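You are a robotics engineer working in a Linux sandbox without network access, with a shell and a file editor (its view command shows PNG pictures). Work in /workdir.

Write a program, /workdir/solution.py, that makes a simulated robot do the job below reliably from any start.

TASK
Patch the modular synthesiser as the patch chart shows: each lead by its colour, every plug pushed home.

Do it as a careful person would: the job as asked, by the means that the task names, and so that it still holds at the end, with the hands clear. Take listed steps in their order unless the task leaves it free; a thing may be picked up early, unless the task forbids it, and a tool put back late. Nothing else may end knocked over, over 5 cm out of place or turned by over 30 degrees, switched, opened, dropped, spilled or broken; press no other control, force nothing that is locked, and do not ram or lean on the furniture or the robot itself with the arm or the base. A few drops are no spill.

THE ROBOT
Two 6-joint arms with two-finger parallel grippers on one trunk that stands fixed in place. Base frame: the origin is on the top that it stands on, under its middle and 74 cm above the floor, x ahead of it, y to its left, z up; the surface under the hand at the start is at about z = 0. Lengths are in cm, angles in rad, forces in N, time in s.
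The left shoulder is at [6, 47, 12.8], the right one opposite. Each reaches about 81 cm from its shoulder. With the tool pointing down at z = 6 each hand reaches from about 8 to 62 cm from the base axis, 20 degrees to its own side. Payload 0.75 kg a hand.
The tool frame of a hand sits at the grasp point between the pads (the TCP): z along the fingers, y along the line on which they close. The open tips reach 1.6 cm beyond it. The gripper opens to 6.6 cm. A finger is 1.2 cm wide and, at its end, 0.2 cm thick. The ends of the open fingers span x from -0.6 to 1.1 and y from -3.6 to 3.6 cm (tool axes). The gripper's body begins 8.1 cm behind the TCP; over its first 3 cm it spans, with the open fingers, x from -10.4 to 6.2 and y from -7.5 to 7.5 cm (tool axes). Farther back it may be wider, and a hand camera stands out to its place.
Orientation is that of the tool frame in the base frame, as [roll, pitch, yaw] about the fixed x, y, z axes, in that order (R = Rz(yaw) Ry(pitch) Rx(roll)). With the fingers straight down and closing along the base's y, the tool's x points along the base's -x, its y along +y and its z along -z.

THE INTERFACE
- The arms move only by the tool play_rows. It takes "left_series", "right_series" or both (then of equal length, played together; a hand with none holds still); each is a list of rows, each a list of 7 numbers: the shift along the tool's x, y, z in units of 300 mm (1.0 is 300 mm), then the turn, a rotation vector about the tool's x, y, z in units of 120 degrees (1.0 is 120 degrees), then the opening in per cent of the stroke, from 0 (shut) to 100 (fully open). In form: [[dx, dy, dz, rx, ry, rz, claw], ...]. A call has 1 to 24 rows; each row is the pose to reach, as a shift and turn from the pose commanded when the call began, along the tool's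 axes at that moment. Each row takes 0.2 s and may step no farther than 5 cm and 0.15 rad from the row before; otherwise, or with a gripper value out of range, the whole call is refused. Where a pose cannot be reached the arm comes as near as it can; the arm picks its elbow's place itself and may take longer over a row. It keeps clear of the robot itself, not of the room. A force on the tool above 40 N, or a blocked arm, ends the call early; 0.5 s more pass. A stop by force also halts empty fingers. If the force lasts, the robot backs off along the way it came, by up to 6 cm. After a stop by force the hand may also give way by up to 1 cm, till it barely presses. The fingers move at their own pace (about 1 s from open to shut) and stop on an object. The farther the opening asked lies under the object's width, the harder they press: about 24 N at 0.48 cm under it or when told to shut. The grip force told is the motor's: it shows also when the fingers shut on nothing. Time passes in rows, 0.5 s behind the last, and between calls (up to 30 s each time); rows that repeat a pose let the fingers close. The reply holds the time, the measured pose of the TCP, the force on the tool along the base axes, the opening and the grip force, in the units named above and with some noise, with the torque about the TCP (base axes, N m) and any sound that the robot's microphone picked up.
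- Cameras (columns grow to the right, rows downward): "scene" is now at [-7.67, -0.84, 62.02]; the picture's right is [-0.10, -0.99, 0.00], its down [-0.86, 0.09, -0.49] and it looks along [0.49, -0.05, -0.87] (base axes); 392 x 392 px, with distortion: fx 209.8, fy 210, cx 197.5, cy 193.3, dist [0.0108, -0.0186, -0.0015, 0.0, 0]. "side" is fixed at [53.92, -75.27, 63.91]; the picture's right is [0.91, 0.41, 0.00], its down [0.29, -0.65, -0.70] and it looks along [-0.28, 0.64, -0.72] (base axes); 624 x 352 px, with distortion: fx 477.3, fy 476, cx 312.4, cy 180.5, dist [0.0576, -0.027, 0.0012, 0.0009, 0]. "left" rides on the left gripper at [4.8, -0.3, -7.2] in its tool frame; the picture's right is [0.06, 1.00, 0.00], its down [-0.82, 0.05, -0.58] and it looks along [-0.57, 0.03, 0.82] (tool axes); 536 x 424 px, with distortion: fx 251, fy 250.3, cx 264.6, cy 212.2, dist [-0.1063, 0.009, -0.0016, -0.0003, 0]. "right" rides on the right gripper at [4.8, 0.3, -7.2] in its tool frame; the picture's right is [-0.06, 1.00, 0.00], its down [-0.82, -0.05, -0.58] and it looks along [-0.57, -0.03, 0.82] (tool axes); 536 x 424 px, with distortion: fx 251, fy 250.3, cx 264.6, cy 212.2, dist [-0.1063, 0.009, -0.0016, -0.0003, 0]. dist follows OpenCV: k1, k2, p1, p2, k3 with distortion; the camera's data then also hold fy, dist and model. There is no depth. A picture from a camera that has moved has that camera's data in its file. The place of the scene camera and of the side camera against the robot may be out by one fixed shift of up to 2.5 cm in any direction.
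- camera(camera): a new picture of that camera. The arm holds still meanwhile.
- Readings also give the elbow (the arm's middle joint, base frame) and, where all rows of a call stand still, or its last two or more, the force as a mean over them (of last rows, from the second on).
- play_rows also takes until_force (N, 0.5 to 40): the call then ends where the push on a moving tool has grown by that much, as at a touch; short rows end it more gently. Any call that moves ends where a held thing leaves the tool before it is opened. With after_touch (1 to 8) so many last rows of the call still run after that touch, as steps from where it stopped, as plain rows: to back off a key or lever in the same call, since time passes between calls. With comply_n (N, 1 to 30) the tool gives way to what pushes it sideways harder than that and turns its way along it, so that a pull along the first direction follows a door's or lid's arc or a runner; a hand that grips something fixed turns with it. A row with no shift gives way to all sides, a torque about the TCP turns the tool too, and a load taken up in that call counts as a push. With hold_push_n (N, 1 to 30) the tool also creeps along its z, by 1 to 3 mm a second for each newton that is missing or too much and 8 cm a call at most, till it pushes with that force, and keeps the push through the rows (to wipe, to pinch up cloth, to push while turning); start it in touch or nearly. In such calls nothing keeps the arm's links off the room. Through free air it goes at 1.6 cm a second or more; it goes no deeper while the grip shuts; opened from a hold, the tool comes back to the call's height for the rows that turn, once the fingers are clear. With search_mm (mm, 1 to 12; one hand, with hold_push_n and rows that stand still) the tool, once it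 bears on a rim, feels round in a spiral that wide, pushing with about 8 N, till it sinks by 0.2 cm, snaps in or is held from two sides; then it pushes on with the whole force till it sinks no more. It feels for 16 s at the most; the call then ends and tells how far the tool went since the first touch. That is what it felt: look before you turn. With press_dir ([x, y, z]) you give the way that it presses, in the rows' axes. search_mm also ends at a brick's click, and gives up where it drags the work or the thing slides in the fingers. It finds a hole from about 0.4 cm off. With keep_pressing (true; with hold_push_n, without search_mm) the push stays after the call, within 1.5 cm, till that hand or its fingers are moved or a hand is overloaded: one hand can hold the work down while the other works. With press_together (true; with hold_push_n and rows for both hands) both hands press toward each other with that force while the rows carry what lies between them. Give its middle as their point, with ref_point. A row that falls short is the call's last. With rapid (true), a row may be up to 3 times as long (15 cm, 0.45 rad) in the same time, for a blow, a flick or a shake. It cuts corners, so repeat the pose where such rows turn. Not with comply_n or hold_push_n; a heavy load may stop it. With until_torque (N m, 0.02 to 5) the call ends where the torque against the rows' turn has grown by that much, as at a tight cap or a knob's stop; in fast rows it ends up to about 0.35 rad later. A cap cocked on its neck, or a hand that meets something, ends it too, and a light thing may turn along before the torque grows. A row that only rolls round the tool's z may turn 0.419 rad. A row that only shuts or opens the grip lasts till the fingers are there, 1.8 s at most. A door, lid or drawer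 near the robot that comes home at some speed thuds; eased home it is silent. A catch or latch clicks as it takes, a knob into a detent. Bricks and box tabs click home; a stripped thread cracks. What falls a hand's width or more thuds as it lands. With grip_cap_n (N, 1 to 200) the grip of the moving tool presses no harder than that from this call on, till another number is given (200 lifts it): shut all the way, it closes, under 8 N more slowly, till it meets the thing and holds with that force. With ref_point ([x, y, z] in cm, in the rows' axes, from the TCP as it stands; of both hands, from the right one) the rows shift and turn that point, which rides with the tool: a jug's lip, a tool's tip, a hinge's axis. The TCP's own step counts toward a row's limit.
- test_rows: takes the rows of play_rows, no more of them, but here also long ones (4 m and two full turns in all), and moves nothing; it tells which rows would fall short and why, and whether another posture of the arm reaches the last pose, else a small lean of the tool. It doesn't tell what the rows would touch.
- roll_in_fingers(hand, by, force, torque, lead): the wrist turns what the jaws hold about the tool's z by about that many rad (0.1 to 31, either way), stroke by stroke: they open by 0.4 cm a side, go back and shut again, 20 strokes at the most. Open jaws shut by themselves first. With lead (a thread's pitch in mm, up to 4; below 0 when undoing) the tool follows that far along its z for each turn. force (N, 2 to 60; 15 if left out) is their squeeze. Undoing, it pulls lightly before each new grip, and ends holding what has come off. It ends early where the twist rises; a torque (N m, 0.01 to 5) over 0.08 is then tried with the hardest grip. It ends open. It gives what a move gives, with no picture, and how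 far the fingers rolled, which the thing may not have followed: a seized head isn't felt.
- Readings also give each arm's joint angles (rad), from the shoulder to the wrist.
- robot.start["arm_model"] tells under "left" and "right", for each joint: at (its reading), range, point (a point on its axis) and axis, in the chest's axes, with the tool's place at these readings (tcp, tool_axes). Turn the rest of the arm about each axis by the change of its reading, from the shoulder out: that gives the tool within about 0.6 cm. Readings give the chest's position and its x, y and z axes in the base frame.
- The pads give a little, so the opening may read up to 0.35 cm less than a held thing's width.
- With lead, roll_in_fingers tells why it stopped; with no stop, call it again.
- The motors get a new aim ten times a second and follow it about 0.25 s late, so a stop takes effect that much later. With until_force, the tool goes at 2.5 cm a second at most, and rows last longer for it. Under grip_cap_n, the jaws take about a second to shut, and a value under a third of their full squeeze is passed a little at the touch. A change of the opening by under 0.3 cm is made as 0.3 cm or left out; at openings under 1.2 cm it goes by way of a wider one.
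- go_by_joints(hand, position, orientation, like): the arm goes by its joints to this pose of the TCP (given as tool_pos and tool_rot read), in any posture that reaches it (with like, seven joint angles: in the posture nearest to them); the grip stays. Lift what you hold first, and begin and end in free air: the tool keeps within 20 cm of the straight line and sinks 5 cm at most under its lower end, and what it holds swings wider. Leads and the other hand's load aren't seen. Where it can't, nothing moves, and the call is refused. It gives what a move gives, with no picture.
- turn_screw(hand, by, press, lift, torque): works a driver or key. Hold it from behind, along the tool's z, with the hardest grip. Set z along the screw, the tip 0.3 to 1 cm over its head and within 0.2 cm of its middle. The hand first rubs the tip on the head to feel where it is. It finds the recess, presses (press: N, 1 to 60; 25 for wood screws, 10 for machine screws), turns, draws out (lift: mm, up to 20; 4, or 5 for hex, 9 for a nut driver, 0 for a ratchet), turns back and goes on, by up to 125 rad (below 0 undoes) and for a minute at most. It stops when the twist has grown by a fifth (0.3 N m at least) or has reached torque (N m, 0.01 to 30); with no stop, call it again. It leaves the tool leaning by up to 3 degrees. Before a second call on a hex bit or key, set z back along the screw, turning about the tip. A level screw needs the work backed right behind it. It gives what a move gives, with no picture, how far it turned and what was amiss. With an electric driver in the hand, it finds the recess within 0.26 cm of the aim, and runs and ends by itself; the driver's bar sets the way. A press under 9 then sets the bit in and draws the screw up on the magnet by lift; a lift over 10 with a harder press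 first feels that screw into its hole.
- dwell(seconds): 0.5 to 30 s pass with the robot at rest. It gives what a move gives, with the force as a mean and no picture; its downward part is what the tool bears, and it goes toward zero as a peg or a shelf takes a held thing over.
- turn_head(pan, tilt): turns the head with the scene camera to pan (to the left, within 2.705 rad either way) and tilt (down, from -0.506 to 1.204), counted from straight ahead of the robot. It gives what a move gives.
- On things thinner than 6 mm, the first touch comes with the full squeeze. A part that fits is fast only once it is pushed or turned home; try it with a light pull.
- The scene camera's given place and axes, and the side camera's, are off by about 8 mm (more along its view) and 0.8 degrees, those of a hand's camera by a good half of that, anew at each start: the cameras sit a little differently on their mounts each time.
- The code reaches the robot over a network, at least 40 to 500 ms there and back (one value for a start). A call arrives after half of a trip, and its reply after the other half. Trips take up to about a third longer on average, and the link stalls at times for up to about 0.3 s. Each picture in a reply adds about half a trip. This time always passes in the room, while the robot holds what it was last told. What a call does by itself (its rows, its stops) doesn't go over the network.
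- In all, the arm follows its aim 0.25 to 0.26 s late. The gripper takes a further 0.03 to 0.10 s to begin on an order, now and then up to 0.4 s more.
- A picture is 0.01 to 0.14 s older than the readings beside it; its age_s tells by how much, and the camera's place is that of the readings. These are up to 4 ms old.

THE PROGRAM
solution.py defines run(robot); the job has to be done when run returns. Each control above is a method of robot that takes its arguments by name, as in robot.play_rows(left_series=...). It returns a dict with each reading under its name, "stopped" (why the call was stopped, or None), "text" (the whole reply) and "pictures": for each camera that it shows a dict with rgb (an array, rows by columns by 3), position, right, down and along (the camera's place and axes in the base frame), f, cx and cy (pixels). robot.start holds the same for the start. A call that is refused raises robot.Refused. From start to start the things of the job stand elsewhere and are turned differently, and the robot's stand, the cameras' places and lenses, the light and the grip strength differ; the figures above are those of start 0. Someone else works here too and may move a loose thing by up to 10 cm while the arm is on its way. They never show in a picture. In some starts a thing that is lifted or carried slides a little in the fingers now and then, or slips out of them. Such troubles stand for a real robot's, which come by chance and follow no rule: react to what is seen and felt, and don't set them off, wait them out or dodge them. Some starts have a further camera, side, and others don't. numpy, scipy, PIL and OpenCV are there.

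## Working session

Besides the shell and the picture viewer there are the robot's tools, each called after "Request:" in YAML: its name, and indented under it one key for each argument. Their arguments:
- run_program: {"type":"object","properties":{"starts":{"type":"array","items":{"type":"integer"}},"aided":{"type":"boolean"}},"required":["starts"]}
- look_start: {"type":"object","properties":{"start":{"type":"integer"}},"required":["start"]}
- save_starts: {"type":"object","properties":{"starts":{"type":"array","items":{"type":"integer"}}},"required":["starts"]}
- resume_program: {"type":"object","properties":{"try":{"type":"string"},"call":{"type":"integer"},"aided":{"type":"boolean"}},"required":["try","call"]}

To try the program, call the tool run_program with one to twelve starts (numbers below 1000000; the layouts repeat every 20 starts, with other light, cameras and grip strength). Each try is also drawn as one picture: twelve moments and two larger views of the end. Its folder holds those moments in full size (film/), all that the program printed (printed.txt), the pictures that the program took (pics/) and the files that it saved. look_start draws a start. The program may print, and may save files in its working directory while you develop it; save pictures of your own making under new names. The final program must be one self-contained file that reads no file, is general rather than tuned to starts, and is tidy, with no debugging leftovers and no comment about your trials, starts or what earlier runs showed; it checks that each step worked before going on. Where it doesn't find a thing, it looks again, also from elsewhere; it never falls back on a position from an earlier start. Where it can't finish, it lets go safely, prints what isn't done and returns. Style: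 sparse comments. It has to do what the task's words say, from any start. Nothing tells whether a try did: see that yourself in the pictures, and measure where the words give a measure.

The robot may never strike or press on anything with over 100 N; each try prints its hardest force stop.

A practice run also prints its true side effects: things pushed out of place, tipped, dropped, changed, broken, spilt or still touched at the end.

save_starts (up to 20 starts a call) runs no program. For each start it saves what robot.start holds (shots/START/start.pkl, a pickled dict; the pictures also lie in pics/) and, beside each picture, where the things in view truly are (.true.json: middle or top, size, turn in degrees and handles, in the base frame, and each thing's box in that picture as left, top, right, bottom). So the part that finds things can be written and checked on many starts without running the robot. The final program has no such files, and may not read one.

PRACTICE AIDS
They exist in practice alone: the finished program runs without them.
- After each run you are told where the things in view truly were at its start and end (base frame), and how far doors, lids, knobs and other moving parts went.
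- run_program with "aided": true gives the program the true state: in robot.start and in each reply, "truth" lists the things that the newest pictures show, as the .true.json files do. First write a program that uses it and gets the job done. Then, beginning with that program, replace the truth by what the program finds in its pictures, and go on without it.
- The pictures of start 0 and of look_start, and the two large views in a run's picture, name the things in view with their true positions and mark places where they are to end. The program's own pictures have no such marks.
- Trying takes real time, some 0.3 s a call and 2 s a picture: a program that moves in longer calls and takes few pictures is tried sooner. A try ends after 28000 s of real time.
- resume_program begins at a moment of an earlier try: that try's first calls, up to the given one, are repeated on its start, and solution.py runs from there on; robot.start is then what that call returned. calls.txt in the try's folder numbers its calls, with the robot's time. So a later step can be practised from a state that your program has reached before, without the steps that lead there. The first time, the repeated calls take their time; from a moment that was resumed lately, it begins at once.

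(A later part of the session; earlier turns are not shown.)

```bash
cd /workdir && cat s2_plug.py
```

```text
# ---------------------------------------------------------------- plugs, by their silhouettes
# A plug's pose has its origin on the body's front face and its z toward the tip.

PIN, BODY, RELIEF, RADIUS = 1.4, 2.6, 1.0, 0.5
EDGE_BIAS = 0.45


def plug_profile():
    """Rows of height, radius, side, angle on the front rim (0 for flanks) and whether it is coloured."""
    rows = []
    for side in (-1, 1):
        rows += [(z, RADIUS, side, 0, 1) for z in np.linspace(-0.12, 0.1 - BODY, 14)]
        rows += [(-BODY - k * RELIEF, 0.41 - 0.15 * k, side, 0, 1) for k in np.linspace(0.15, 0.9, 5)]
        rows += [(z - BODY - RELIEF, 0.18, side, 0, 1) for z in (-0.2, -0.4)]
        rows += [(0, RADIUS, side, a, 1) for a in (0.5, 0.65, 0.8, 0.95)]
        rows += [(z, 0.175, side, 0, 0) for z in np.linspace(0.3, 0.95, 5)]
    return np.array(rows).T


PLUG_Z, PLUG_R, PLUG_SIDE, PLUG_RIM, PLUG_DYED = plug_profile()


def plug_at(middle, axis):
    axis = unit(axis)
    side = unit(np.cross(axis, np.eye(3)[np.argmin(np.abs(axis))]))
    return Pose(middle + axis * BODY / 2, np.c_[side, np.cross(axis, side), axis])


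def middle_of(plug):
    return plug @ [0, 0, -BODY / 2]


def silhouette(face, axis, eye):
    """Points of the outline as seen from the eye, and their outward normals."""
    face, axis = face[..., None, :], axis[..., None, :]
    ahead = ((eye.p - face) * axis).sum(-1)
    aside = eye.p - face - ahead[..., None] * axis
    graze = np.arccos(np.clip(PLUG_R / np.linalg.norm(aside, axis=-1), 0, 1))
    angle = (PLUG_SIDE * np.where(PLUG_RIM == 0, graze, np.where(ahead < 0, PLUG_RIM, np.pi - PLUG_RIM)))[..., None]
    radial = np.cos(angle) * unit(aside) + np.sin(angle) * np.cross(axis, unit(aside))
    return face + PLUG_Z[:, None] * axis + PLUG_R[:, None] * radial, np.where(PLUG_RIM[:, None] == 0, radial, axis)


def fit_plug(colour, views, guess, shift, swing, floor=None):
    """The plug's pose near the guess and, for each (picture, eye), the share of its outline that was met."""
    sigma = np.r_[np.broadcast_to(shift, 3), np.broadcast_to(swing, 2)].astype(float)
    dyed = PLUG_DYED > 0
    views = [(pic, eye, np.dstack([pic.mask(colour), 1 - pic.screened(colour)])) for pic, eye in views]

    def place(x):
        axis = unit(guess.R[:, 2] + x[..., 3:] @ guess.R[:, :2].T)
        return middle_of(guess) + x[..., :3] @ guess.R.T + axis * BODY / 2, axis

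    def contrast(xs, k):
        total, width = 0, max(0.5 * 0.65 ** k, 0.1)
        for pic, eye, layers in views:
            P, N = (a[:, dyed] for a in silhouette(*place(xs), eye))
            inner = sample(layers, pic.project(P - N * np.minimum(width, PLUG_R[dyed, None]), eye), 0)
            outer = sample(layers, pic.project(P + N * width, eye), 0)
            clear = np.minimum(inner, outer)[..., 1]
            total = total + ((inner - outer)[..., 0] * clear + 0.4 * (1 - clear)).sum(1)
        return total

    x = narrow_down(contrast, sigma, 6, 400)
    for reach in (4, 3, 2, 1.5, 1.5):
        parts, shown = [], []
        for pic, eye, layers in views:
            P, N = silhouette(*place(x), eye)
            px = pic.project(P, eye)
            n = unit(pic.project(P + 0.02 * N, eye) - px)
            s = np.arange(-reach - 1, reach + 1.1, 0.5)
            line = px[:, None] + s[None, :, None] * n[:, None]
            tint, clear = np.moveaxis(sample(layers, line, 0), 2, 0)
            weight = dyed * np.clip(2 * (tint[:, 0] - tint[:, -1]) - 0.5, 0, 1)
            if reach > 2:
                off, _ = strongest(tint[:, :-4] - tint[:, 4:], s[2:-2])
            else:
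                rgb = np.nan_to_num(sample(pic.rgb, line))
                off, height = strongest(np.linalg.norm(rgb[:, 4:] - rgb[:, :-4], axis=2), s[2:-2])
                weight = np.where(dyed, weight, 0.5 * (floor is None or P[:, 2] > floor)) * np.clip(height / 30, 0, 1)
            off = off + EDGE_BIAS
            J = np.stack([((pic.project(silhouette(*place(x + e), eye)[0], eye) - px) * n).sum(1) for e in np.eye(5) * 1e-4], 1)
            parts.append((J * 1e4, off, weight * 2 * clear.min(1)))
            shown.append(max(clear.min(1)[dyed].mean(), 0.7))
        d = robust_step(*(np.concatenate(c) for c in zip(*parts)), x, sigma, reach + 1)
        x = x + d
    face, axis = place(x)
    shares = [((w > 0.3) & (np.abs(off - J @ d) < 1))[dyed].mean() / part for (J, off, w), part in zip(parts, shown)]
    return Pose(face, turn_onto(guess.R[:, 2], axis) @ guess.R), shares


def thick_spots(pic, colour, radius):
    """Middles and ends, in pixels, of the colour's patches that hold a disc of this radius."""
    depth = cv2.distanceTransform((pic.mask(colour) > 0.5).astype('u1'), cv2.DIST_L2, 5)
    count, labels = cv2.connectedComponents((depth > radius).astype('u1'))
    spots = []
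    for k in range(1, count):
        px = np.argwhere(labels == k)[:, ::-1].astype(float)
        if len(px) > 2 * radius:
            along = np.linalg.svd(px - px.mean(0), full_matrices=False)[2][0]
            spots.append((len(px), px.mean(0), px.mean(0) + along * radius))
    return [spot[1:] for spot in sorted(spots, key=lambda spot: -spot[0])]
```

```bash
cd /workdir && cat s3_arm.py s4_room.py
```

```text
# ---------------------------------------------------------------- arms

STROKE = 6.6
DEADBAND = np.array([3, 10, 10, 4, 4, 4]) * 1e-3
STIFFNESS = np.array([150, 270, 450, 60, 60, 30]) * 100.0


class Chain:
    """Kinematics of one arm, with the wrist bent down and the upper arm never leaning far back, toward a wall."""

    def __init__(self, start, side):
        model = start['arm_model'][side]
        chest = Pose(start['chest position'], np.transpose(start['chest axes']))
        self.used = [i for i, (low, high) in enumerate(model['range']) if high > low]
        self.zero = np.array(model['at'])[self.used]
        self.points = chest @ np.array(model['point'])[self.used]
        self.axes = unit(np.array(model['axis'])[self.used] @ chest.R.T)
        self.tool = chest @ Pose(model['tcp'], Rotation.from_matrix(np.transpose(model['tool_axes'])).as_matrix())
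        self.low, self.high = np.array(model['range'])[self.used].T + [[0.07], [-0.07]]
        self.low[[1, 2, 4]] = -0.2, 0.25, 0.2

    def forward(self, q):
        frame, points, axes = Pose(np.zeros(3), np.eye(3)), [], []
        for point, axis, Q in zip(self.points, self.axes, turn(self.axes * (q - self.zero)[:, None])):
            points.append(frame @ point)
            axes.append(frame.R @ axis)
            frame = frame @ Pose(point - Q @ point, Q)
        tool = frame @ self.tool
        return tool, np.r_[np.cross(axes, tool.p - points).T, np.transpose(axes)]

    def pose(self, q):
        return self.forward(q)[0]

    def solve(self, goal, near):
        for q in (near, self.zero):
            for _ in range(40):
                tool, J = self.forward(q)
                miss = np.r_[goal.p - tool.p, 20 * turn_of(goal.R @ tool.R.T)]
                if np.linalg.norm(miss) < 1e-3:
                    return q
                J[3:] *= 20
                step = np.linalg.solve(J.T @ J + 0.05 * np.eye(6), J.T @ miss)
                q = np.clip(q + step * min(1, 0.4 / np.abs(step).max()), self.low, self.high)
        return None

    def steer(self, q, place):
        """The angles with the first three changed to bring the tool near the place, and to its height above all."""
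        weights = np.array([1, 1, 5])
        for _ in range(6):
            tool, J = self.forward(q)
            J, miss = J[:3, :3] * weights[:, None], (place - tool.p) * weights
            step = np.linalg.solve(J.T @ J + np.eye(3), J.T @ miss)
            kept = np.clip(q[:3] + step, self.low[:3], self.high[:3]) - q[:3]
            free = J * (np.abs(kept - step) < 1e-9)
            step = kept + np.linalg.solve(free.T @ free + np.eye(3), free.T @ (miss - J @ kept))
            q = np.clip(q + np.r_[step, 0, 0, 0], self.low, self.high)
        return q


class Arm:
    def __init__(self, start, side):
        self.side, self.sign = side, 1 if side == 'left' else -1
        self.chain = Chain(start, side)
        self.foot = self.chain.points[1] * [1, 1, 0]
        self.read(start)
        self.aim, self.sag, self.opening = self.q, np.zeros(6), STROKE
        self.mount = self.tool.inv() @ Picture(start['pictures'][side]).pose
        self.eye, self.eye_quality = self.mount, 0.0
        self.plug = self.panel = self.panel_from = None
        self.upright = False

    @property
    def holds(self):
        return self.opening == 0 and self.width > 0.1

    def read(self, reply):
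        self.tool = Pose(reply[self.side + '_tool_pos'], Rotation.from_euler('xyz', reply[self.side + '_tool_rot']).as_matrix())
        rough = np.array(reply[self.side + '_joint angles'])[self.chain.used]
        exact = self.chain.solve(self.tool, rough)
        self.q = exact if exact is not None and np.abs(exact - rough).max() < 0.05 else rough
        self.width, self.force = reply[self.side + '_width'], np.array(reply[self.side + '_force'])

    def bearing(self, place):
        return heading_of(place - self.foot)

    def reaches(self, goal):
        return self.chain.solve(goal, self.q) is not None

    def first_reached(self, goals):
        return next(filter(self.reaches, goals), goals[0])

    def joints(self, goal, near=None):
        q = self.chain.solve(goal, self.q if near is None else near)
        if q is None:
            raise Setback(f'the {self.side} hand cannot reach {goal.p.round(1)}')
        return q

    def shifting(self, shift):
        """The change of the joints that shifts the tool by this much."""
        return np.linalg.solve(self.chain.forward(self.q)[1], np.r_[shift, 0, 0, 0])

    def pressing(self, force):
        """The change of the joints' aims that presses the tool straight down with this force."""
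        return -force * self.chain.forward(self.q)[1][2] / STIFFNESS

    def rise(self):
        """A way up on which every joint turns through its play."""
        rise = self.shifting(1.5 * UP)
        return np.where(rise < -1e-4, -1, 1) * np.maximum(np.abs(rise), 4 * DEADBAND)

    def path(self, *goals):
        """Joint angles that take the tool through the goals, as nearly along straight lines as they can."""
        path, here = [self.q], self.tool
        for goal in goals:
            q = self.joints(goal, path[-1])
            count = int(max(here.gap(goal)[0] / 3, np.abs(q - path[-1]).max() / 0.15)) + 2
            between = zip(np.linspace(path[-1], q, count)[1:-1], np.linspace(here.p, goal.p, count)[1:-1])
            path, here = path + [self.chain.steer(*point) for point in between] + [q], goal

    def aims(self, path):
        """The path with the lead that the joints need against their weight and friction."""
        way = path[-1] - path[-2]
        lead = np.where(np.abs(way) > 5e-4, self.sag + DEADBAND * np.sign(way), self.aim - self.q)
        return path + np.linspace(self.aim - self.q, lead, len(path))

    def progress(self, path, speed):
        """How many rows it takes to each point of the path."""
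        poses = [self.chain.pose(q) for q in path]
        gaps = np.array([a.gap(b) for a, b in zip(poses, poses[1:])])
        return np.r_[0, np.cumsum((gaps / [speed, 0.135]).max(1) + 1e-6)]

    def spaced(self, path, speed, shares):
        rows = self.progress(path, speed)
        return np.transpose([np.interp(shares * rows[-1], rows, column) for column in path.T])


class Rig:
    def __init__(self, robot):
        self.robot, self.snaps = robot, 0
        self.left, self.right = self.arms = Arm(robot.start, 'left'), Arm(robot.start, 'right')
        self.gains = {name: Picture(robot.start['pictures'][name]).white_balance() for name in ('left', 'right', 'scene')}

    def other(self, arm):
        return self.right if arm is self.left else self.left

    def read(self, reply):
        for arm in self.arms:
            arm.read(reply)
        self.listen(reply)

    def listen(self, reply):
        self.snaps += any(line.startswith('heard') and 'snap' in line for line in reply.get('text', '').splitlines())

    def play(self, aims, **options):
        """Sends rows of joint aims, as many for each arm."""
        for first in range(0, len(next(iter(aims.values()))), 24):
            series = {}
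            for arm, rows in aims.items():
                back = arm.chain.pose(arm.aim).inv()
                steps = [back @ arm.chain.pose(q) for q in rows[first:first + 24]]
                series[arm.side + '_series'] = [
                    np.r_[s.p / 30, turn_of(s.R) / np.radians(120), 100 * arm.opening / STROKE].tolist() for s in steps]
            try:
                reply = self.robot.play_rows(**series, **options)
            except self.robot.Refused as refusal:
                raise Setback(f'a move was refused: {refusal}')
            self.read(reply)
            cut_short = reply['stopped'] or 'out of reach' in reply['text']
            for arm, rows in aims.items():
                arm.aim = arm.q if cut_short else rows[:first + 24][-1]
            trace_play(self, aims, reply)  #dev
            if reply['stopped'] and 'until_force' in options:
                return
            if cut_short:
                raise Setback(f"a move was cut short: {reply['stopped'] or 'out of reach'}")

    def follow(self, paths, speed=4.5, free=True, **options):
        """Eases the arms along their paths together, at no more than speed cm a row."""
        aims = {arm: arm.aims(path) for arm, path in paths.items()}
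        t = np.linspace(0, 1, int(1.5 * max(arm.progress(rows, speed)[-1] for arm, rows in aims.items())) + 3)[1:]
        t = np.r_[t * t * (3 - 2 * t), 1]
        self.play({arm: arm.spaced(rows, speed, t) for arm, rows in aims.items()}, **options)
        for arm, path in paths.items() if free else ():
            arm.sag = np.clip(arm.sag + 0.6 * (path[-1] - arm.q), -0.04, 0.04)

    def follow_apart(self, paths, speed):
        """Moves the hands together, or one after the other where they would come too near."""
        if len(paths) == 1 or all(arm.holds for arm in paths):
            return self.follow(paths, speed)
        a, b = paths
        A, B = ([arm.chain.pose(q) for q in arm.spaced(paths[arm], speed, np.linspace(0, 1, 12))] for arm in paths)
        orders = [([paths], zip(A, B)),
                  ([{a: paths[a]}, {b: paths[b]}], zip(A + A[-1:] * 12, B[:1] * 12 + B)),
                  ([{b: paths[b]}, {a: paths[a]}], zip(A[:1] * 12 + A, B + B[-1:] * 12))]
        for stage in max(orders, key=lambda order: min(3, *(hands_apart(*pair) for pair in order[1])))[0]:
            self.follow(stage, speed)

    def go(self, arm, *goals, **options):
        self.follow({arm: arm.path(*goals)}, **options)

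    def move(self, goals, speed=3.5):
        self.follow_apart({arm: arm.path(goal) for arm, goal in goals.items()}, speed)

    def nudge(self, arm, change):
        self.play({arm: arm.aim + np.outer([0.5, 1], change)})

    def relax(self, arm):
        self.nudge(arm, arm.q + arm.sag - arm.aim)

    def stir(self, arm, radius):
        """Circles the aim sideways, as one wiggles a plug that sticks."""
        circle = radius * toward(np.arange(0, 421, 60)) * np.c_[[0.6, 1, 1, 1, 1, 1, 1, 0]]
        self.play({arm: [arm.aim + arm.shifting(shift) for shift in circle]})

    def lower_onto(self, arm, goal):
        """Comes down with every joint turning one way only, so that friction lets each be corrected."""
        q, rise = arm.joints(goal), arm.rise()
        aims = q + arm.sag - DEADBAND * np.sign(rise) + np.outer([1.1, 0.9, 0.7, 0.5], rise)
        self.play({arm: np.r_[np.linspace(arm.aim, aims[0], int(np.abs(aims[0] - arm.aim).max() / 0.04) + 3)[1:], aims]})
        for k in (0.25, 0):
            self.nudge(arm, q + k * rise - arm.q)
        note('lowered', arm.tool.p - goal.p)  #dev

    def grip(self, arm, opening):
        arm.opening = opening
        self.play({arm: [arm.aim] * 3})

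    def wait(self, seconds):
        self.read(self.robot.dwell(seconds=seconds))

    def picture(self, camera):
        reply = self.robot.camera(camera=camera)
        self.listen(reply)
        return Picture(reply['pictures'][camera], self.gains[camera])

    def look(self, arm):
        pic = self.picture(arm.side)
        pic.tool = pic.pose @ arm.mount.inv()
        pic.pose = pic.tool @ arm.eye
        trace_look(self, arm, pic)  #dev
        return pic


# ---------------------------------------------------------------- where things stand

HAND_BOXES = np.array([[[-0.3, -1.7, -1.5], [1.1, 1.7, 1.6]], [[-0.7, -2.7, -5], [1.4, 2.7, -1.5]],
                       [[-3, -4.5, -6.2], [3, 4.5, -5]], [[-3, -7.5, -9], [3, 7.5, -6.2]],
                       [[3, -2.1, -10], [6.2, 2.1, -7.5]], [[-10.4, -2.2, -12], [-3, 2.2, -9.3]],
                       [[-3.5, -3.5, -20], [3.5, 3.5, -9]]])
HAND = np.concatenate([np.stack(np.meshgrid(*np.linspace(low, high, 3).T), -1).reshape(-1, 3) for low, high in HAND_BOXES])
HALF_CASE = np.array([16.5, 7.2])
MAST = np.array([[min(-0.18 * (z - 12), 0), 0, z] for z in range(4, 50, 4)])


def box_distance(points, low, high):
    outside = np.maximum(low - points, points - high)
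    return (np.linalg.norm(np.maximum(outside, 0), axis=-1) + np.minimum(outside.max(-1), 0)).min()


def hand_distance(tool, points):
    return box_distance((tool.inv() @ points)[:, None], HAND_BOXES[:, 0], HAND_BOXES[:, 1])


def hands_apart(a, b):
    return min(hand_distance(a, b @ HAND), hand_distance(b, a @ HAND))


def level(pose):
    return Pose(np.r_[pose.p[:2], PANEL_HEIGHT], yawed(heading_of(pose.R[:, 0])))


class Room:
    """The synthesiser and the chart in the base frame; the plugs that stand in jacks, and those of them that are home."""

    def __init__(self):
        self.synth = self.chart = None
        self.scene_shift = np.zeros(3)
        self.plugs, self.home = {}, set()

    def ahead(self):
        return heading_of(self.synth.R[:, 1])

    def locate_synth(self, pic, swing=0.015):
        rough = PANEL.search(pic, np.arange(10, 60), np.arange(-25, 26), PANEL_HEIGHT, np.arange(-150, -29, 4))
        eye, met, share = PANEL.fit(pic, rough.inv() @ pic.pose, 1.2, swing, np.linalg.norm(rough.p - pic.pose.p))
        note('synth', met, share, (pic.pose @ eye.inv()).p)  #dev
        if met < 80 or share < (0.7 if self.plugs else 0.5):
            return None
        self.synth = level(pic.pose @ eye.inv())
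        return pic.pose @ eye.inv()

    def locate_chart(self, scene):
        rough = CHART.search(scene, np.arange(33, 70, 1.5), np.arange(-33, 33, 1.5), 0, np.arange(-130, -49, 5), SHEET_TILT)
        eye, met, share = CHART.fit(scene, rough.inv() @ scene.pose, 1.5, 0.05, 75)
        note('chart', met, share, (scene.pose @ eye.inv()).p)  #dev
        if met > 200 and share > 0.5:
            self.chart = scene.pose @ eye.inv()

    def align_scene(self, seen, pics):
        """Takes the scene camera's fixed shift from where the hand cameras see the synthesiser."""
        places = []
        for pic in pics:
            eye, met, share = PANEL.fit(pic, self.synth.inv() @ pic.pose, 1.6, 0.045, 25)
            if met > 150 and share > 0.5:
                places.append(pic.pose.p - self.synth.R @ eye.p)
        if places:
            self.synth = level(Pose(np.mean(places, 0), self.synth.R))
            self.scene_shift = self.scene_shift + self.synth.p - seen.p
        note('aligned', places, self.scene_shift)  #dev
        return bool(places)

    def footprint_gap(self, point):
        return box_distance((self.synth.inv() @ point)[:2], -HALF_CASE, HALF_CASE)

    def floor_at(self, point):
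        """The height of the synthesiser's panel or of the table, whichever lies under the point."""
        return PANEL_HEIGHT * (self.footprint_gap(point) < 0)

    def resting_point(self, pic, px):
        on_panel = pic.on_level(px, pic.pose, PANEL_HEIGHT + RADIUS)
        return on_panel if self.floor_at(on_panel) else pic.on_level(px, pic.pose, RADIUS)

    def standing(self, heights, without=None, colours=HUES):
        """Points at these heights over the seated plugs."""
        jacks = [jack for jack, colour in self.plugs.items() if jack != without and colour in colours]
        points = [jack_point(jack) + z * UP for jack in jacks for z in heights]
        return self.synth @ np.reshape(points or [0, 0, -99], (-1, 3))

    def cables(self):
        """Points along the seated plugs and the arches between them."""
        tops = [(3 * jack_point(a) + jack_point(b)) / 4 + 11 * UP for a in self.plugs for b in self.plugs
                if a != b and self.plugs[a] == self.plugs[b]]
        return np.r_[self.standing((3, 6, 9)), self.synth @ np.reshape(tops, (-1, 3))]

    def gaps(self, tool):
        """The hand's distances from the synthesiser, its knobs, the chart, the mast and the sides of the work space."""
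        points = tool @ HAND
        low = points[points[:, 2] < 11]
        return np.array([box_distance(self.synth.inv() @ points, [*-HALF_CASE, -9], [*HALF_CASE, -0.6]),
                         box_distance(self.synth.inv() @ points, [-13.7, 2.3, -9], [13.7, 4.3, 1.4]),
                         box_distance(self.chart.inv() @ points, [-21, -9, -15], [21, 29.7, 0]),
                         min(hand_distance(tool, MAST[:2]) - 4.5, hand_distance(tool, MAST[2:]) - 2),
                         min(55 - np.abs(points[:, 1]).max(), 46 - np.abs(low[:, 1]).max(initial=0))])

    def crowding(self, tool):
        gaps = np.r_[self.gaps(tool), hand_distance(tool, self.cables())]
        return (np.maximum(3 - gaps, 0) ** 2) @ [1, 1, 1, 1, 0.3, 0.5]
```

```bash
cd /workdir && sed -n 1,400p s5_job.py
```

```text
# ---------------------------------------------------------------- the job

LEAN = 50
UPRIGHT_AXIS = np.array([np.sin(np.radians(LEAN)), 0, np.cos(np.radians(LEAN))])
PADS = np.array([0.45, 0, 0.9])
GRIP_FROM_FACE = 1.75
HANDOVER = np.array([19.0, 0.0, 21.5])
OVER_CABLES = 22
ROUNDS, PATIENCE = 3, 9


def cheapest(options, possible=lambda choice: True):
    return next((choice for _, choice in sorted(options, key=lambda option: option[0]) if possible(choice)), None)


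def between_pads(plug):
    """A plug's pose in the tool frame once the fingers have shut on it."""
    axis = unit(plug.R[:, 2] * [1, 0, 1])
    return plug_at(plug @ [0, 0, -GRIP_FROM_FACE] * [1, 0, 1] + axis * (GRIP_FROM_FACE - BODY / 2), axis)


def grip_angle(arm):
    return np.degrees(np.arctan2(arm.plug.R[0, 2], arm.plug.R[2, 2]))


def backed(tool, back, up=0.0):
    return tool.moved(up * UP - back * tool.R[:, 2])


class Job:
    def __init__(self, robot):
        self.rig, self.room = Rig(robot), Room()
        self.patch = self.scene = None
        self.pinched, self.sights = [], []

    # ------------------------------------------------------------ getting to know the place

    def calibrate(self, arm, pic):
        """Finds the hand camera's true place from the open fingers in its picture."""
        eye, _, share = finger_outline(STROKE).fit(pic, arm.mount, 0.55, 0.008)
        note('fingers', arm.side, share, eye.p - arm.mount.p)  #dev
        if share > arm.eye_quality:
            arm.eye, arm.eye_quality = eye, share
        pic.pose = pic.tool @ arm.eye
        return pic

    def survey(self):
        self.scene = self.rig.picture('scene')
        self.scene.pose = self.scene.pose.moved(self.room.scene_shift)
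        seen = self.room.locate_synth(self.scene)
        self.room.locate_chart(self.scene)
        return seen

    def prepare(self):
        rig, room = self.rig, self.room
        pics = [self.calibrate(arm, rig.look(arm)) for arm in rig.arms]
        self.park()
        for pan, tilt in ((0, 0.95), (0.25, 0.85), (-0.25, 0.85), (0, 1.05)):
            seen = self.survey()
            if seen and room.chart:
                room.align_scene(seen, pics)
                self.survey()
                return self.study_chart()
            rig.robot.turn_head(pan=pan, tilt=tilt)
        raise Setback('the synthesiser or its chart is not found')

    def study_chart(self):
        rig, room = self.rig, self.room
        middle = room.chart @ [0, 18, 0]
        for x, aside in ((30, 0), (26, 8), (33, -8), (22, -4), (35, 5)):
            for arm in sorted(rig.arms, key=lambda arm: -arm.sign * (middle[1] + aside)):
                place = np.array([x, middle[1] + aside, 29])
                tool = Pose(place, tool_axes(heading_of(middle - place), 55))
                if arm.reaches(tool):
                    self.travel({arm: tool, rig.other(arm): self.parked(rig.other(arm))})
                    pic = self.calibrate(arm, rig.look(arm))
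                    eye, _, share = CHART.fit(pic, room.chart.inv() @ pic.pose, 2, 0.06, 35)
                    self.patch = share > 0.5 and read_chart(pic, eye)
                    note('chart read', share, self.patch)  #dev
                    if self.patch:
                        return
                    break
        raise Setback('the chart cannot be read')

    # ------------------------------------------------------------ moving about

    def travel(self, goals, speed=4.5):
        """Takes the hands to their goals by way of a height that clears what stands on the table."""
        paths = {}
        for arm, goal in goals.items():
            if (np.array(arm.tool.gap(goal)) < [1.5, 0.08]).all() and arm.opening <= arm.width + 0.5:
                continue
            ends = [[backed(end, 4), backed(end, 4, OVER_CABLES - backed(end, 4).p[2])] if backed(end, 4).p[2] < OVER_CABLES else []
                    for end in (arm.tool, goal)]
            stops = ends[0] + ends[1][::-1] if np.linalg.norm((goal.p - arm.tool.p)[:2]) > 8 else []
            paths[arm] = arm.path(*filter(arm.reaches, stops), goal)
        if paths:
            self.rig.follow_apart(paths, speed)

    def parked(self, arm):
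        return Pose([37, 38 * arm.sign, 26], tool_axes(0, 0))

    def park(self):
        self.travel({arm: self.parked(arm) for arm in self.rig.arms})

    def aside(self, arm, place):
        """Where the hand waits while the other one works at the place."""
        if place[1] * arm.sign > -14:
            return self.parked(arm)
        return Pose([21, 17 * arm.sign, 27], tool_axes(-50 * arm.sign, 5))

    def viewpoint(self, arm, target):
        """A pose from which the hand camera looks steeply down on the target, between or just past the open fingers."""
        options = []
        outward = arm.bearing(target)
        for heading, lean, past in product((0, outward / 2, outward, -outward / 2), (0, 15, -15, 30, -30), (0, 2)):
            R = tool_axes(heading, lean)
            sight = unit(R @ (PADS + [past, 0, 0] - arm.eye.p))
            tool = Pose(target - sight * max(16, (15 - target[2]) / -sight[2]) - R @ [past, 0, 0], R)
            cost = (degrees_between(sight, -UP) / 30) ** 4 + (lean / 25) ** 2 + (heading / 60) ** 2 + past / 2
            options.append((self.room.crowding(tool) + cost, tool))
        return cheapest(options, arm.reaches)

    # ------------------------------------------------------------ picking a lead up

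    def grounded(self, plug, pic):
        """The plug shifted along the line of sight onto what it lies on, unless it is plainly higher."""
        sight = middle_of(plug) - pic.pose.p
        height = middle_of(plug)[2] - RADIUS - self.room.floor_at(middle_of(plug))
        return plug.moved(sight * height / -sight[2]) if -2.5 < height < -0.1 * sight[2] else plug

    def lying_plugs(self, pic, colour, height):
        found = []
        radius = 0.3 * pic.data['f'] * -pic.pose.R[2, 2] / (pic.pose.p[2] - height)
        for middle, end in thick_spots(pic, colour, radius)[:5]:
            middle = self.room.resting_point(pic, middle)
            along = pic.on_level(end, pic.pose, middle[2]) - middle
            fits = [fit_plug(colour, [(pic, pic.pose)], plug_at(middle, way * along), 0.8, 0.12) for way in (1, -1)]
            plug, (share,) = max(fits, key=lambda fit: fit[1])
            mark_plug(pic, pic.pose, plug)  #dev
            note('lying', middle_of(plug), plug.R[:, 2], [fit[1] for fit in fits])  #dev
            if share > 0.6 and np.linalg.norm(middle - pic.pose.p) < 40:
                found.append((self.grounded(plug, pic), share))
        return found

    def seen_closer(self, pic, colour, plug):
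        seen, (share,) = fit_plug(colour, [(pic, pic.pose)], plug, 0.8, 0.08)
        mark_plug(pic, pic.pose, seen)  #dev
        note('closer', middle_of(seen), seen.R[:, 2], share)  #dev
        if share > 0.55:
            return self.grounded(seen, pic)
        alike = [other for other, _ in self.lying_plugs(pic, colour, middle_of(plug)[2]) if other.R[:, 2] @ plug.R[:, 2] > 0.9]
        seen = cheapest([(other.gap(plug)[0], other) for other in alike], lambda other: other.gap(plug)[0] < 6)
        if seen is None:
            raise Setback('the plug is not where it was')
        return seen

    def pinch(self, plug, way, lean):
        """The tool pose that takes a lying plug, the fingertips just pressing on what it lies on."""
        R = tool_axes(heading_of(-way * plug.R[:, 2]), lean)
        depth = RADIUS + 0.2 - 0.54 * abs(np.sin(np.radians(lean)))
        return Pose(middle_of(plug) + R[:, 2] * depth / -R[2, 2] - R @ [0.46, 0, 1.6], R)

    def best_pinch(self, arm, pic, plugs):
        options = []
        landing = np.array([(x, y, 0.3) for x in (-0.7, 0, 0.7) for y in (-1.7, -1.35, -1, 1, 1.35, 1.7)])
        for plug, share in plugs:
            beside = Pose(middle_of(plug), tool_axes(heading_of(plug.R[:, 2]), 0)) @ landing
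            clutter = (sample(pic.vivid, pic.project(beside, pic.pose), 0) > 0.5).mean()
            tried = sum(np.linalg.norm(middle_of(plug) - place) < 2 for place in self.pinched)
            for way in (1, -1):
                for lean in (0, 10, -10, 20, -20, 30, -30):
                    tool = self.pinch(plug, way, lean)
                    if self.room.gaps(tool)[:4].min() > 0 and hand_distance(tool, self.room.standing((1, 3))) > 0.8:
                        cost = 12 * clutter + 6 * tried - 10 * share + (lean / 18) ** 2 + 8 * (way < 0)
                        options.append((self.room.crowding(tool) + cost, (plug, way, lean)))
        return cheapest(options, lambda pinch: all(arm.reaches(self.pinch(*pinch).moved(up * UP)) for up in (0, 7)))

    def places(self, colour):
        """Where to look for the lead: where the scene camera shows its colour, then all over the table."""
        self.park()
        self.survey()
        yield from lead_places(self.scene, colour, self.room.chart)
        for x, y in ((14, 0), (16, 22), (36, 28), (48, 18), (32, 8), (32, -8), (46, -4), (44, -28), (30, -30), (16, -22)):
            yield np.array([x, y, RADIUS])

    def fetch(self, colour):
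        rig = self.rig
        for arm in rig.arms:
            arm.opening = STROKE
        for place in self.places(colour):
            arm = rig.left if place[1] > 0 else rig.right
            for retry in range(3):
                tool = self.viewpoint(arm, place)
                if tool is None:
                    break
                self.travel({arm: tool, rig.other(arm): self.aside(rig.other(arm), place)})
                pic = rig.look(arm)
                plugs = self.lying_plugs(pic, colour, RADIUS + self.room.floor_at(place))
                pinch = self.best_pinch(arm, pic, plugs)
                if pinch:
                    return self.pick(arm, colour, *pinch)
                seen = [middle_of(plug) for plug, _ in plugs] + lead_places(pic, colour, self.room.chart)
                if not seen:
                    break
                place = seen[0]
                if retry or plugs:
                    arm = rig.other(arm)
        raise DeadEnd(f'the {colour} lead is not found where it can be taken')

    def pick(self, arm, colour, plug, way, lean):
        rig = self.rig
        note('pinch', arm.side, way, lean)  #dev
        self.pinched.append(middle_of(plug))
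        arm.opening = 2.8
        self.travel({arm: self.pinch(plug, way, lean).moved(6 * UP)})
        for height, options in ((2.2, {}), (0, {'until_force': 15, 'free': False})):
            plug = self.seen_closer(rig.look(arm), colour, plug)
            rig.go(arm, self.pinch(plug, way, lean).moved(height * UP), speed=1.5, **options)
        rig.grip(arm, 0)
        note('pinched', arm.width, arm.force, arm.tool.p - self.pinch(plug, way, lean).p)  #dev
        arm.plug, arm.upright = arm.tool.inv() @ plug, False
        if not 0.5 < arm.width < 1.1:
            rig.grip(arm, 2.8)
        rig.go(arm, arm.tool.moved(6 * UP), speed=2, free=False)
        if not arm.holds:
            raise Setback('the plug was missed')
        self.draw_out(arm, plug)

    def draw_out(self, arm, plug):
        """Pulls a cable that may be caught under the synthesiser straight up from there, so as not to drag it."""
        run = middle_of(plug) - np.outer(range(12), plug.R[:, 2] * [1, 1, 0])
        gaps = np.array([max(self.room.footprint_gap(point), 0) for point in run])
        edge = run[np.argmax(gaps < gaps.min() + 0.6)] * [1, 1, 0]
        top = arm.first_reached([Pose(edge + 32 * UP, tool_axes(arm.bearing(edge), lean)) for lean in (20, 10, 0, -10)])
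        stops = [Pose(edge + 10 * UP, arm.tool.R), top]
        note('draw out', gaps.min(), edge, [(arm.reaches(tool), self.room.crowding(tool)) for tool in stops])  #dev
        stops = [tool for tool in stops if arm.reaches(tool) and self.room.crowding(tool) < 2]
        if stops and gaps[0] > 0 and gaps.min() < 2:
            self.rig.go(arm, *stops, speed=2, free=False)
            self.survey()

    def lift(self, arm):
        """Raises the lead as straight up as the arm can, and carries it high over the synthesiser."""
        self.travel({self.rig.other(arm): self.aside(self.rig.other(arm), arm.tool.p)})
        reach = np.clip(np.linalg.norm((arm.tool.p - arm.foot)[:2]), 39, 47)
        bearings = np.linspace(arm.bearing(arm.tool.p), arm.bearing(HANDOVER), 4)[:3]
        self.rig.go(arm, *[Pose(arm.foot + reach * toward(b) + 43.5 * UP, tool_axes(b, 35)) for b in bearings], speed=4)

    def put_down(self):
        """Lays what the hands hold on the table in front of the synthesiser."""
        rig = self.rig
        if all(arm.holds for arm in rig.arms):
            self.swap(rig.left)
        for arm in rig.arms:
            if arm.holds and arm.tool.p[2] > OVER_CABLES:
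                self.travel({arm: self.high_pose(arm), rig.other(arm): self.parked(rig.other(arm))})
                rig.go(arm, *[Pose([14, y * arm.sign, z], tool_axes(-80 * arm.sign, 15)) for y, z in ((4, 20), (13, 4))], speed=2)
            if arm.holds:
                self.let_go(arm)

    # ------------------------------------------------------------ from hand to hand

    def high_pose(self, arm):
        """The tool pose from which the lead's other plug hangs at the hand-over place."""
        angle, heading = grip_angle(arm), -100 * arm.sign
        above, lean = (np.interp(abs(angle), [LEAN, 90], span) for span in ([16.5, 20.5], [17, 32]))
        place = HANDOVER + above * UP - 5.7 * (angle > 0) * toward(heading)
        return arm.first_reached([Pose(place, tool_axes(heading, lean + more)) for more in (0, 5, 10, 15, 20)])

    def facing(self, arm, heading, lean, roll=0.33):
        """Tool axes for taking a hanging plug; rolled, so that the hand's bracket passes the cable."""
        return turn(roll * arm.sign * toward(-heading * arm.sign)) @ tool_axes(-heading * arm.sign, lean)

    def low_pose(self, R, plug, back=0.0):
        return Pose(plug @ [0, 0, -GRIP_FROM_FACE] - R @ PADS - back * unit(np.cross(R[:, 1], UP)), R)

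    def hanging_plug(self, pic, colour, expected, nod):
        """The plug that hangs near the expected pose; nod is how far it may tip along the line of sight."""
        found = []
        distance = np.linalg.norm(middle_of(expected) - pic.pose.p)
        for size in (0.36, 0.24):
            for spot in thick_spots(pic, colour, size * pic.data['f'] / distance)[:4]:
                sight, end = (pic.ray(px, pic.pose) for px in spot)
                middle, across = pic.pose.p + distance * sight, unit(np.cross(sight, end))
                axis = unit(expected.R[:, 2] - across * (across @ expected.R[:, 2]))
                if np.linalg.norm(middle - middle_of(expected)) < 9:
                    guess = Pose(middle + axis * BODY / 2, np.c_[across, np.cross(axis, across), axis])
                    plug, (share,) = fit_plug(colour, [(pic, pic.pose)], guess, [0.4, 2, 1], [0.1, nod])
                    mark_plug(pic, pic.pose, plug)  #dev
                    note('hanging', size, middle_of(plug), plug.R[:, 2], share, true_plugs(colour))  #dev
                    if share > 0.5 and abs(plug.R[:, 2] @ sight) < 0.85:
                        found.append((0.04 * np.linalg.norm(plug.p - expected.p) - share, plug))
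            if found:
                return cheapest(found)

    def settled_plug(self, arm, colour, expected):
        """The hanging plug, if it is seen, once it has stopped swinging; and the picture of it."""
        plug = None
        for look in range(7):
            before, pic = plug, self.rig.look(arm)
            plug = self.hanging_plug(pic, colour, expected, 0.15)
            if look and (plug is before or plug and before and plug.gap(before)[0] < 0.3):
                break
            self.rig.wait(3 if look else 0.5)
        return plug, pic

    def spot_hanging(self, arm, colour):
        """The hanging plug's pose from two points of view, since one alone leaves its slant open."""
        rig, holder = self.rig, self.rig.other(arm)
        plug, planes = plug_at(HANDOVER, -UP), []
        for heading, lean, back, up in ((72, 26, 8.5, 3), (45, 55, 5, 0), (58, 40, 6, 3), (80, 20, 9, -1)):
            tool = self.low_pose(self.facing(arm, heading, lean), plug, back).moved(up * UP)
            if not arm.reaches(tool) or self.room.gaps(tool).min() < 1.5:
                continue
            self.travel({holder: self.high_pose(holder), arm: tool}, speed=3.5)
            if not holder.holds:
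                return None
            seen, pic = self.settled_plug(arm, colour, plug)
            if seen:
                plug = seen
                planes.append(unit(np.cross(plug.p - pic.pose.p, plug.R[:, 2])))
            if len(planes) == 2:
                axis = np.linalg.lstsq(np.r_[planes, 0.04 * np.eye(3)], np.r_[0, 0, 0.04 * plug.R[:, 2]], rcond=None)[0]
                return self.hanging_plug(pic, colour, plug_at(middle_of(plug), axis), 0.015)

    def taking_axes(self, arm, plug):
        holder, axis = self.rig.other(arm), plug.R[:, 2]
        options = []
        for heading in (55, 70, 85, 100, 40):
            for lean in range(35, 81, 3):
                for roll in (0.33, 0.48, 0.18, -0.33, -0.48):
                    R = self.facing(arm, heading, lean, roll)
                    x, y, z = axis @ R
                    cost = ((np.degrees(np.arctan2(x, z)) - LEAN) / 6) ** 2 + (y / 0.4) ** 4 + ((heading - 55) / 30) ** 2
                    if cost < 14:
                        options.append((cost + (max(LEAN - lean, 0) / 5) ** 2 + (abs(roll) < 0.2) * 3 + (roll < 0) * 2, R))

        def possible(R):
            tools = [self.low_pose(R, plug, back) for back in (0, 3)]
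            return all(hands_apart(tool, holder.tool) > 2 and self.room.gaps(tool).min() > 2 and arm.reaches(tool) for tool in tools)

        return cheapest(options, possible)

    def close_in(self, arm, colour, plug, R, short):
        """Brings the open pads round the hanging plug; returns its pose and the tool's axes."""
        rig, holder = self.rig, self.rig.other(arm)
        for look in range(3):
            goal = self.low_pose(R, plug, short)
            note('take', *arm.tool.gap(goal), hands_apart(goal, holder.tool))  #dev
            if hands_apart(goal, holder.tool) < 1 or not holder.holds:
                raise Setback('the hanging plug has got away')
            rig.go(arm, goal, speed=2)
            seen = self.hanging_plug(rig.look(arm), colour, plug, 0.015)
            if not seen and short > 2:
                raise Setback('the hanging plug has got away')
            plug = seen or plug
            if short > 2 or arm.tool.gap(self.low_pose(R, plug, short))[0] < 0.35:
                break
            # A plug that gives way is being pushed along by its cable: lean the hand back from it.
            leaning = turn(-0.11 * R[:, 1]) @ R
            if not look and (self.low_pose(R, plug, short).p - goal.p) @ R[:, 2] > 0.45 and arm.reaches(self.low_pose(leaning, plug, short)):
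                note('leaning back')  #dev
                R = leaning
        return plug, R

    def take(self, arm, colour):
        """Takes the plug that hangs from the other hand."""
        rig, holder = self.rig, self.rig.other(arm)
        arm.opening = STROKE
        if holder.tool.p[2] < 33:
            self.lift(holder)
        plug = self.spot_hanging(arm, colour)
        R = plug and self.taking_axes(arm, plug)
        if R is None:
            raise Setback('no plug hangs where it can be taken')
        note('axes', heading_of(R[:, 2]), degrees_between(R[:, 2], -UP), plug.R[:, 2] @ R)  #dev
        plug, R = self.close_in(arm, colour, plug, R, 3)
        arm.opening = 3.2
        for short in (0.25, 0.7):
            plug, R = self.close_in(arm, colour, plug, R, short)
            rig.grip(arm, 0)
            arm.plug, arm.upright = between_pads(arm.tool.inv() @ plug), True
            note('taken', arm.width, arm.plug.p, grip_angle(arm))  #dev
            if arm.width > 0.7:
                return
            behind_pads = arm.width > 0.42
            rig.grip(arm, 3.2)
            if not behind_pads:
                break
        raise Setback('the hanging plug was missed')

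    def abreast(self, arm, height):
        return Pose([HANDOVER[0], 7.5 * arm.sign, np.clip(height, 25, 36)], tool_axes(-55 * arm.sign, 33))

    def come_abreast(self):
        """The hands that hold a lead draw apart, and then come level."""
        self.rig.move({arm: self.abreast(arm, arm.tool.p[2]) for arm in self.rig.arms})
```

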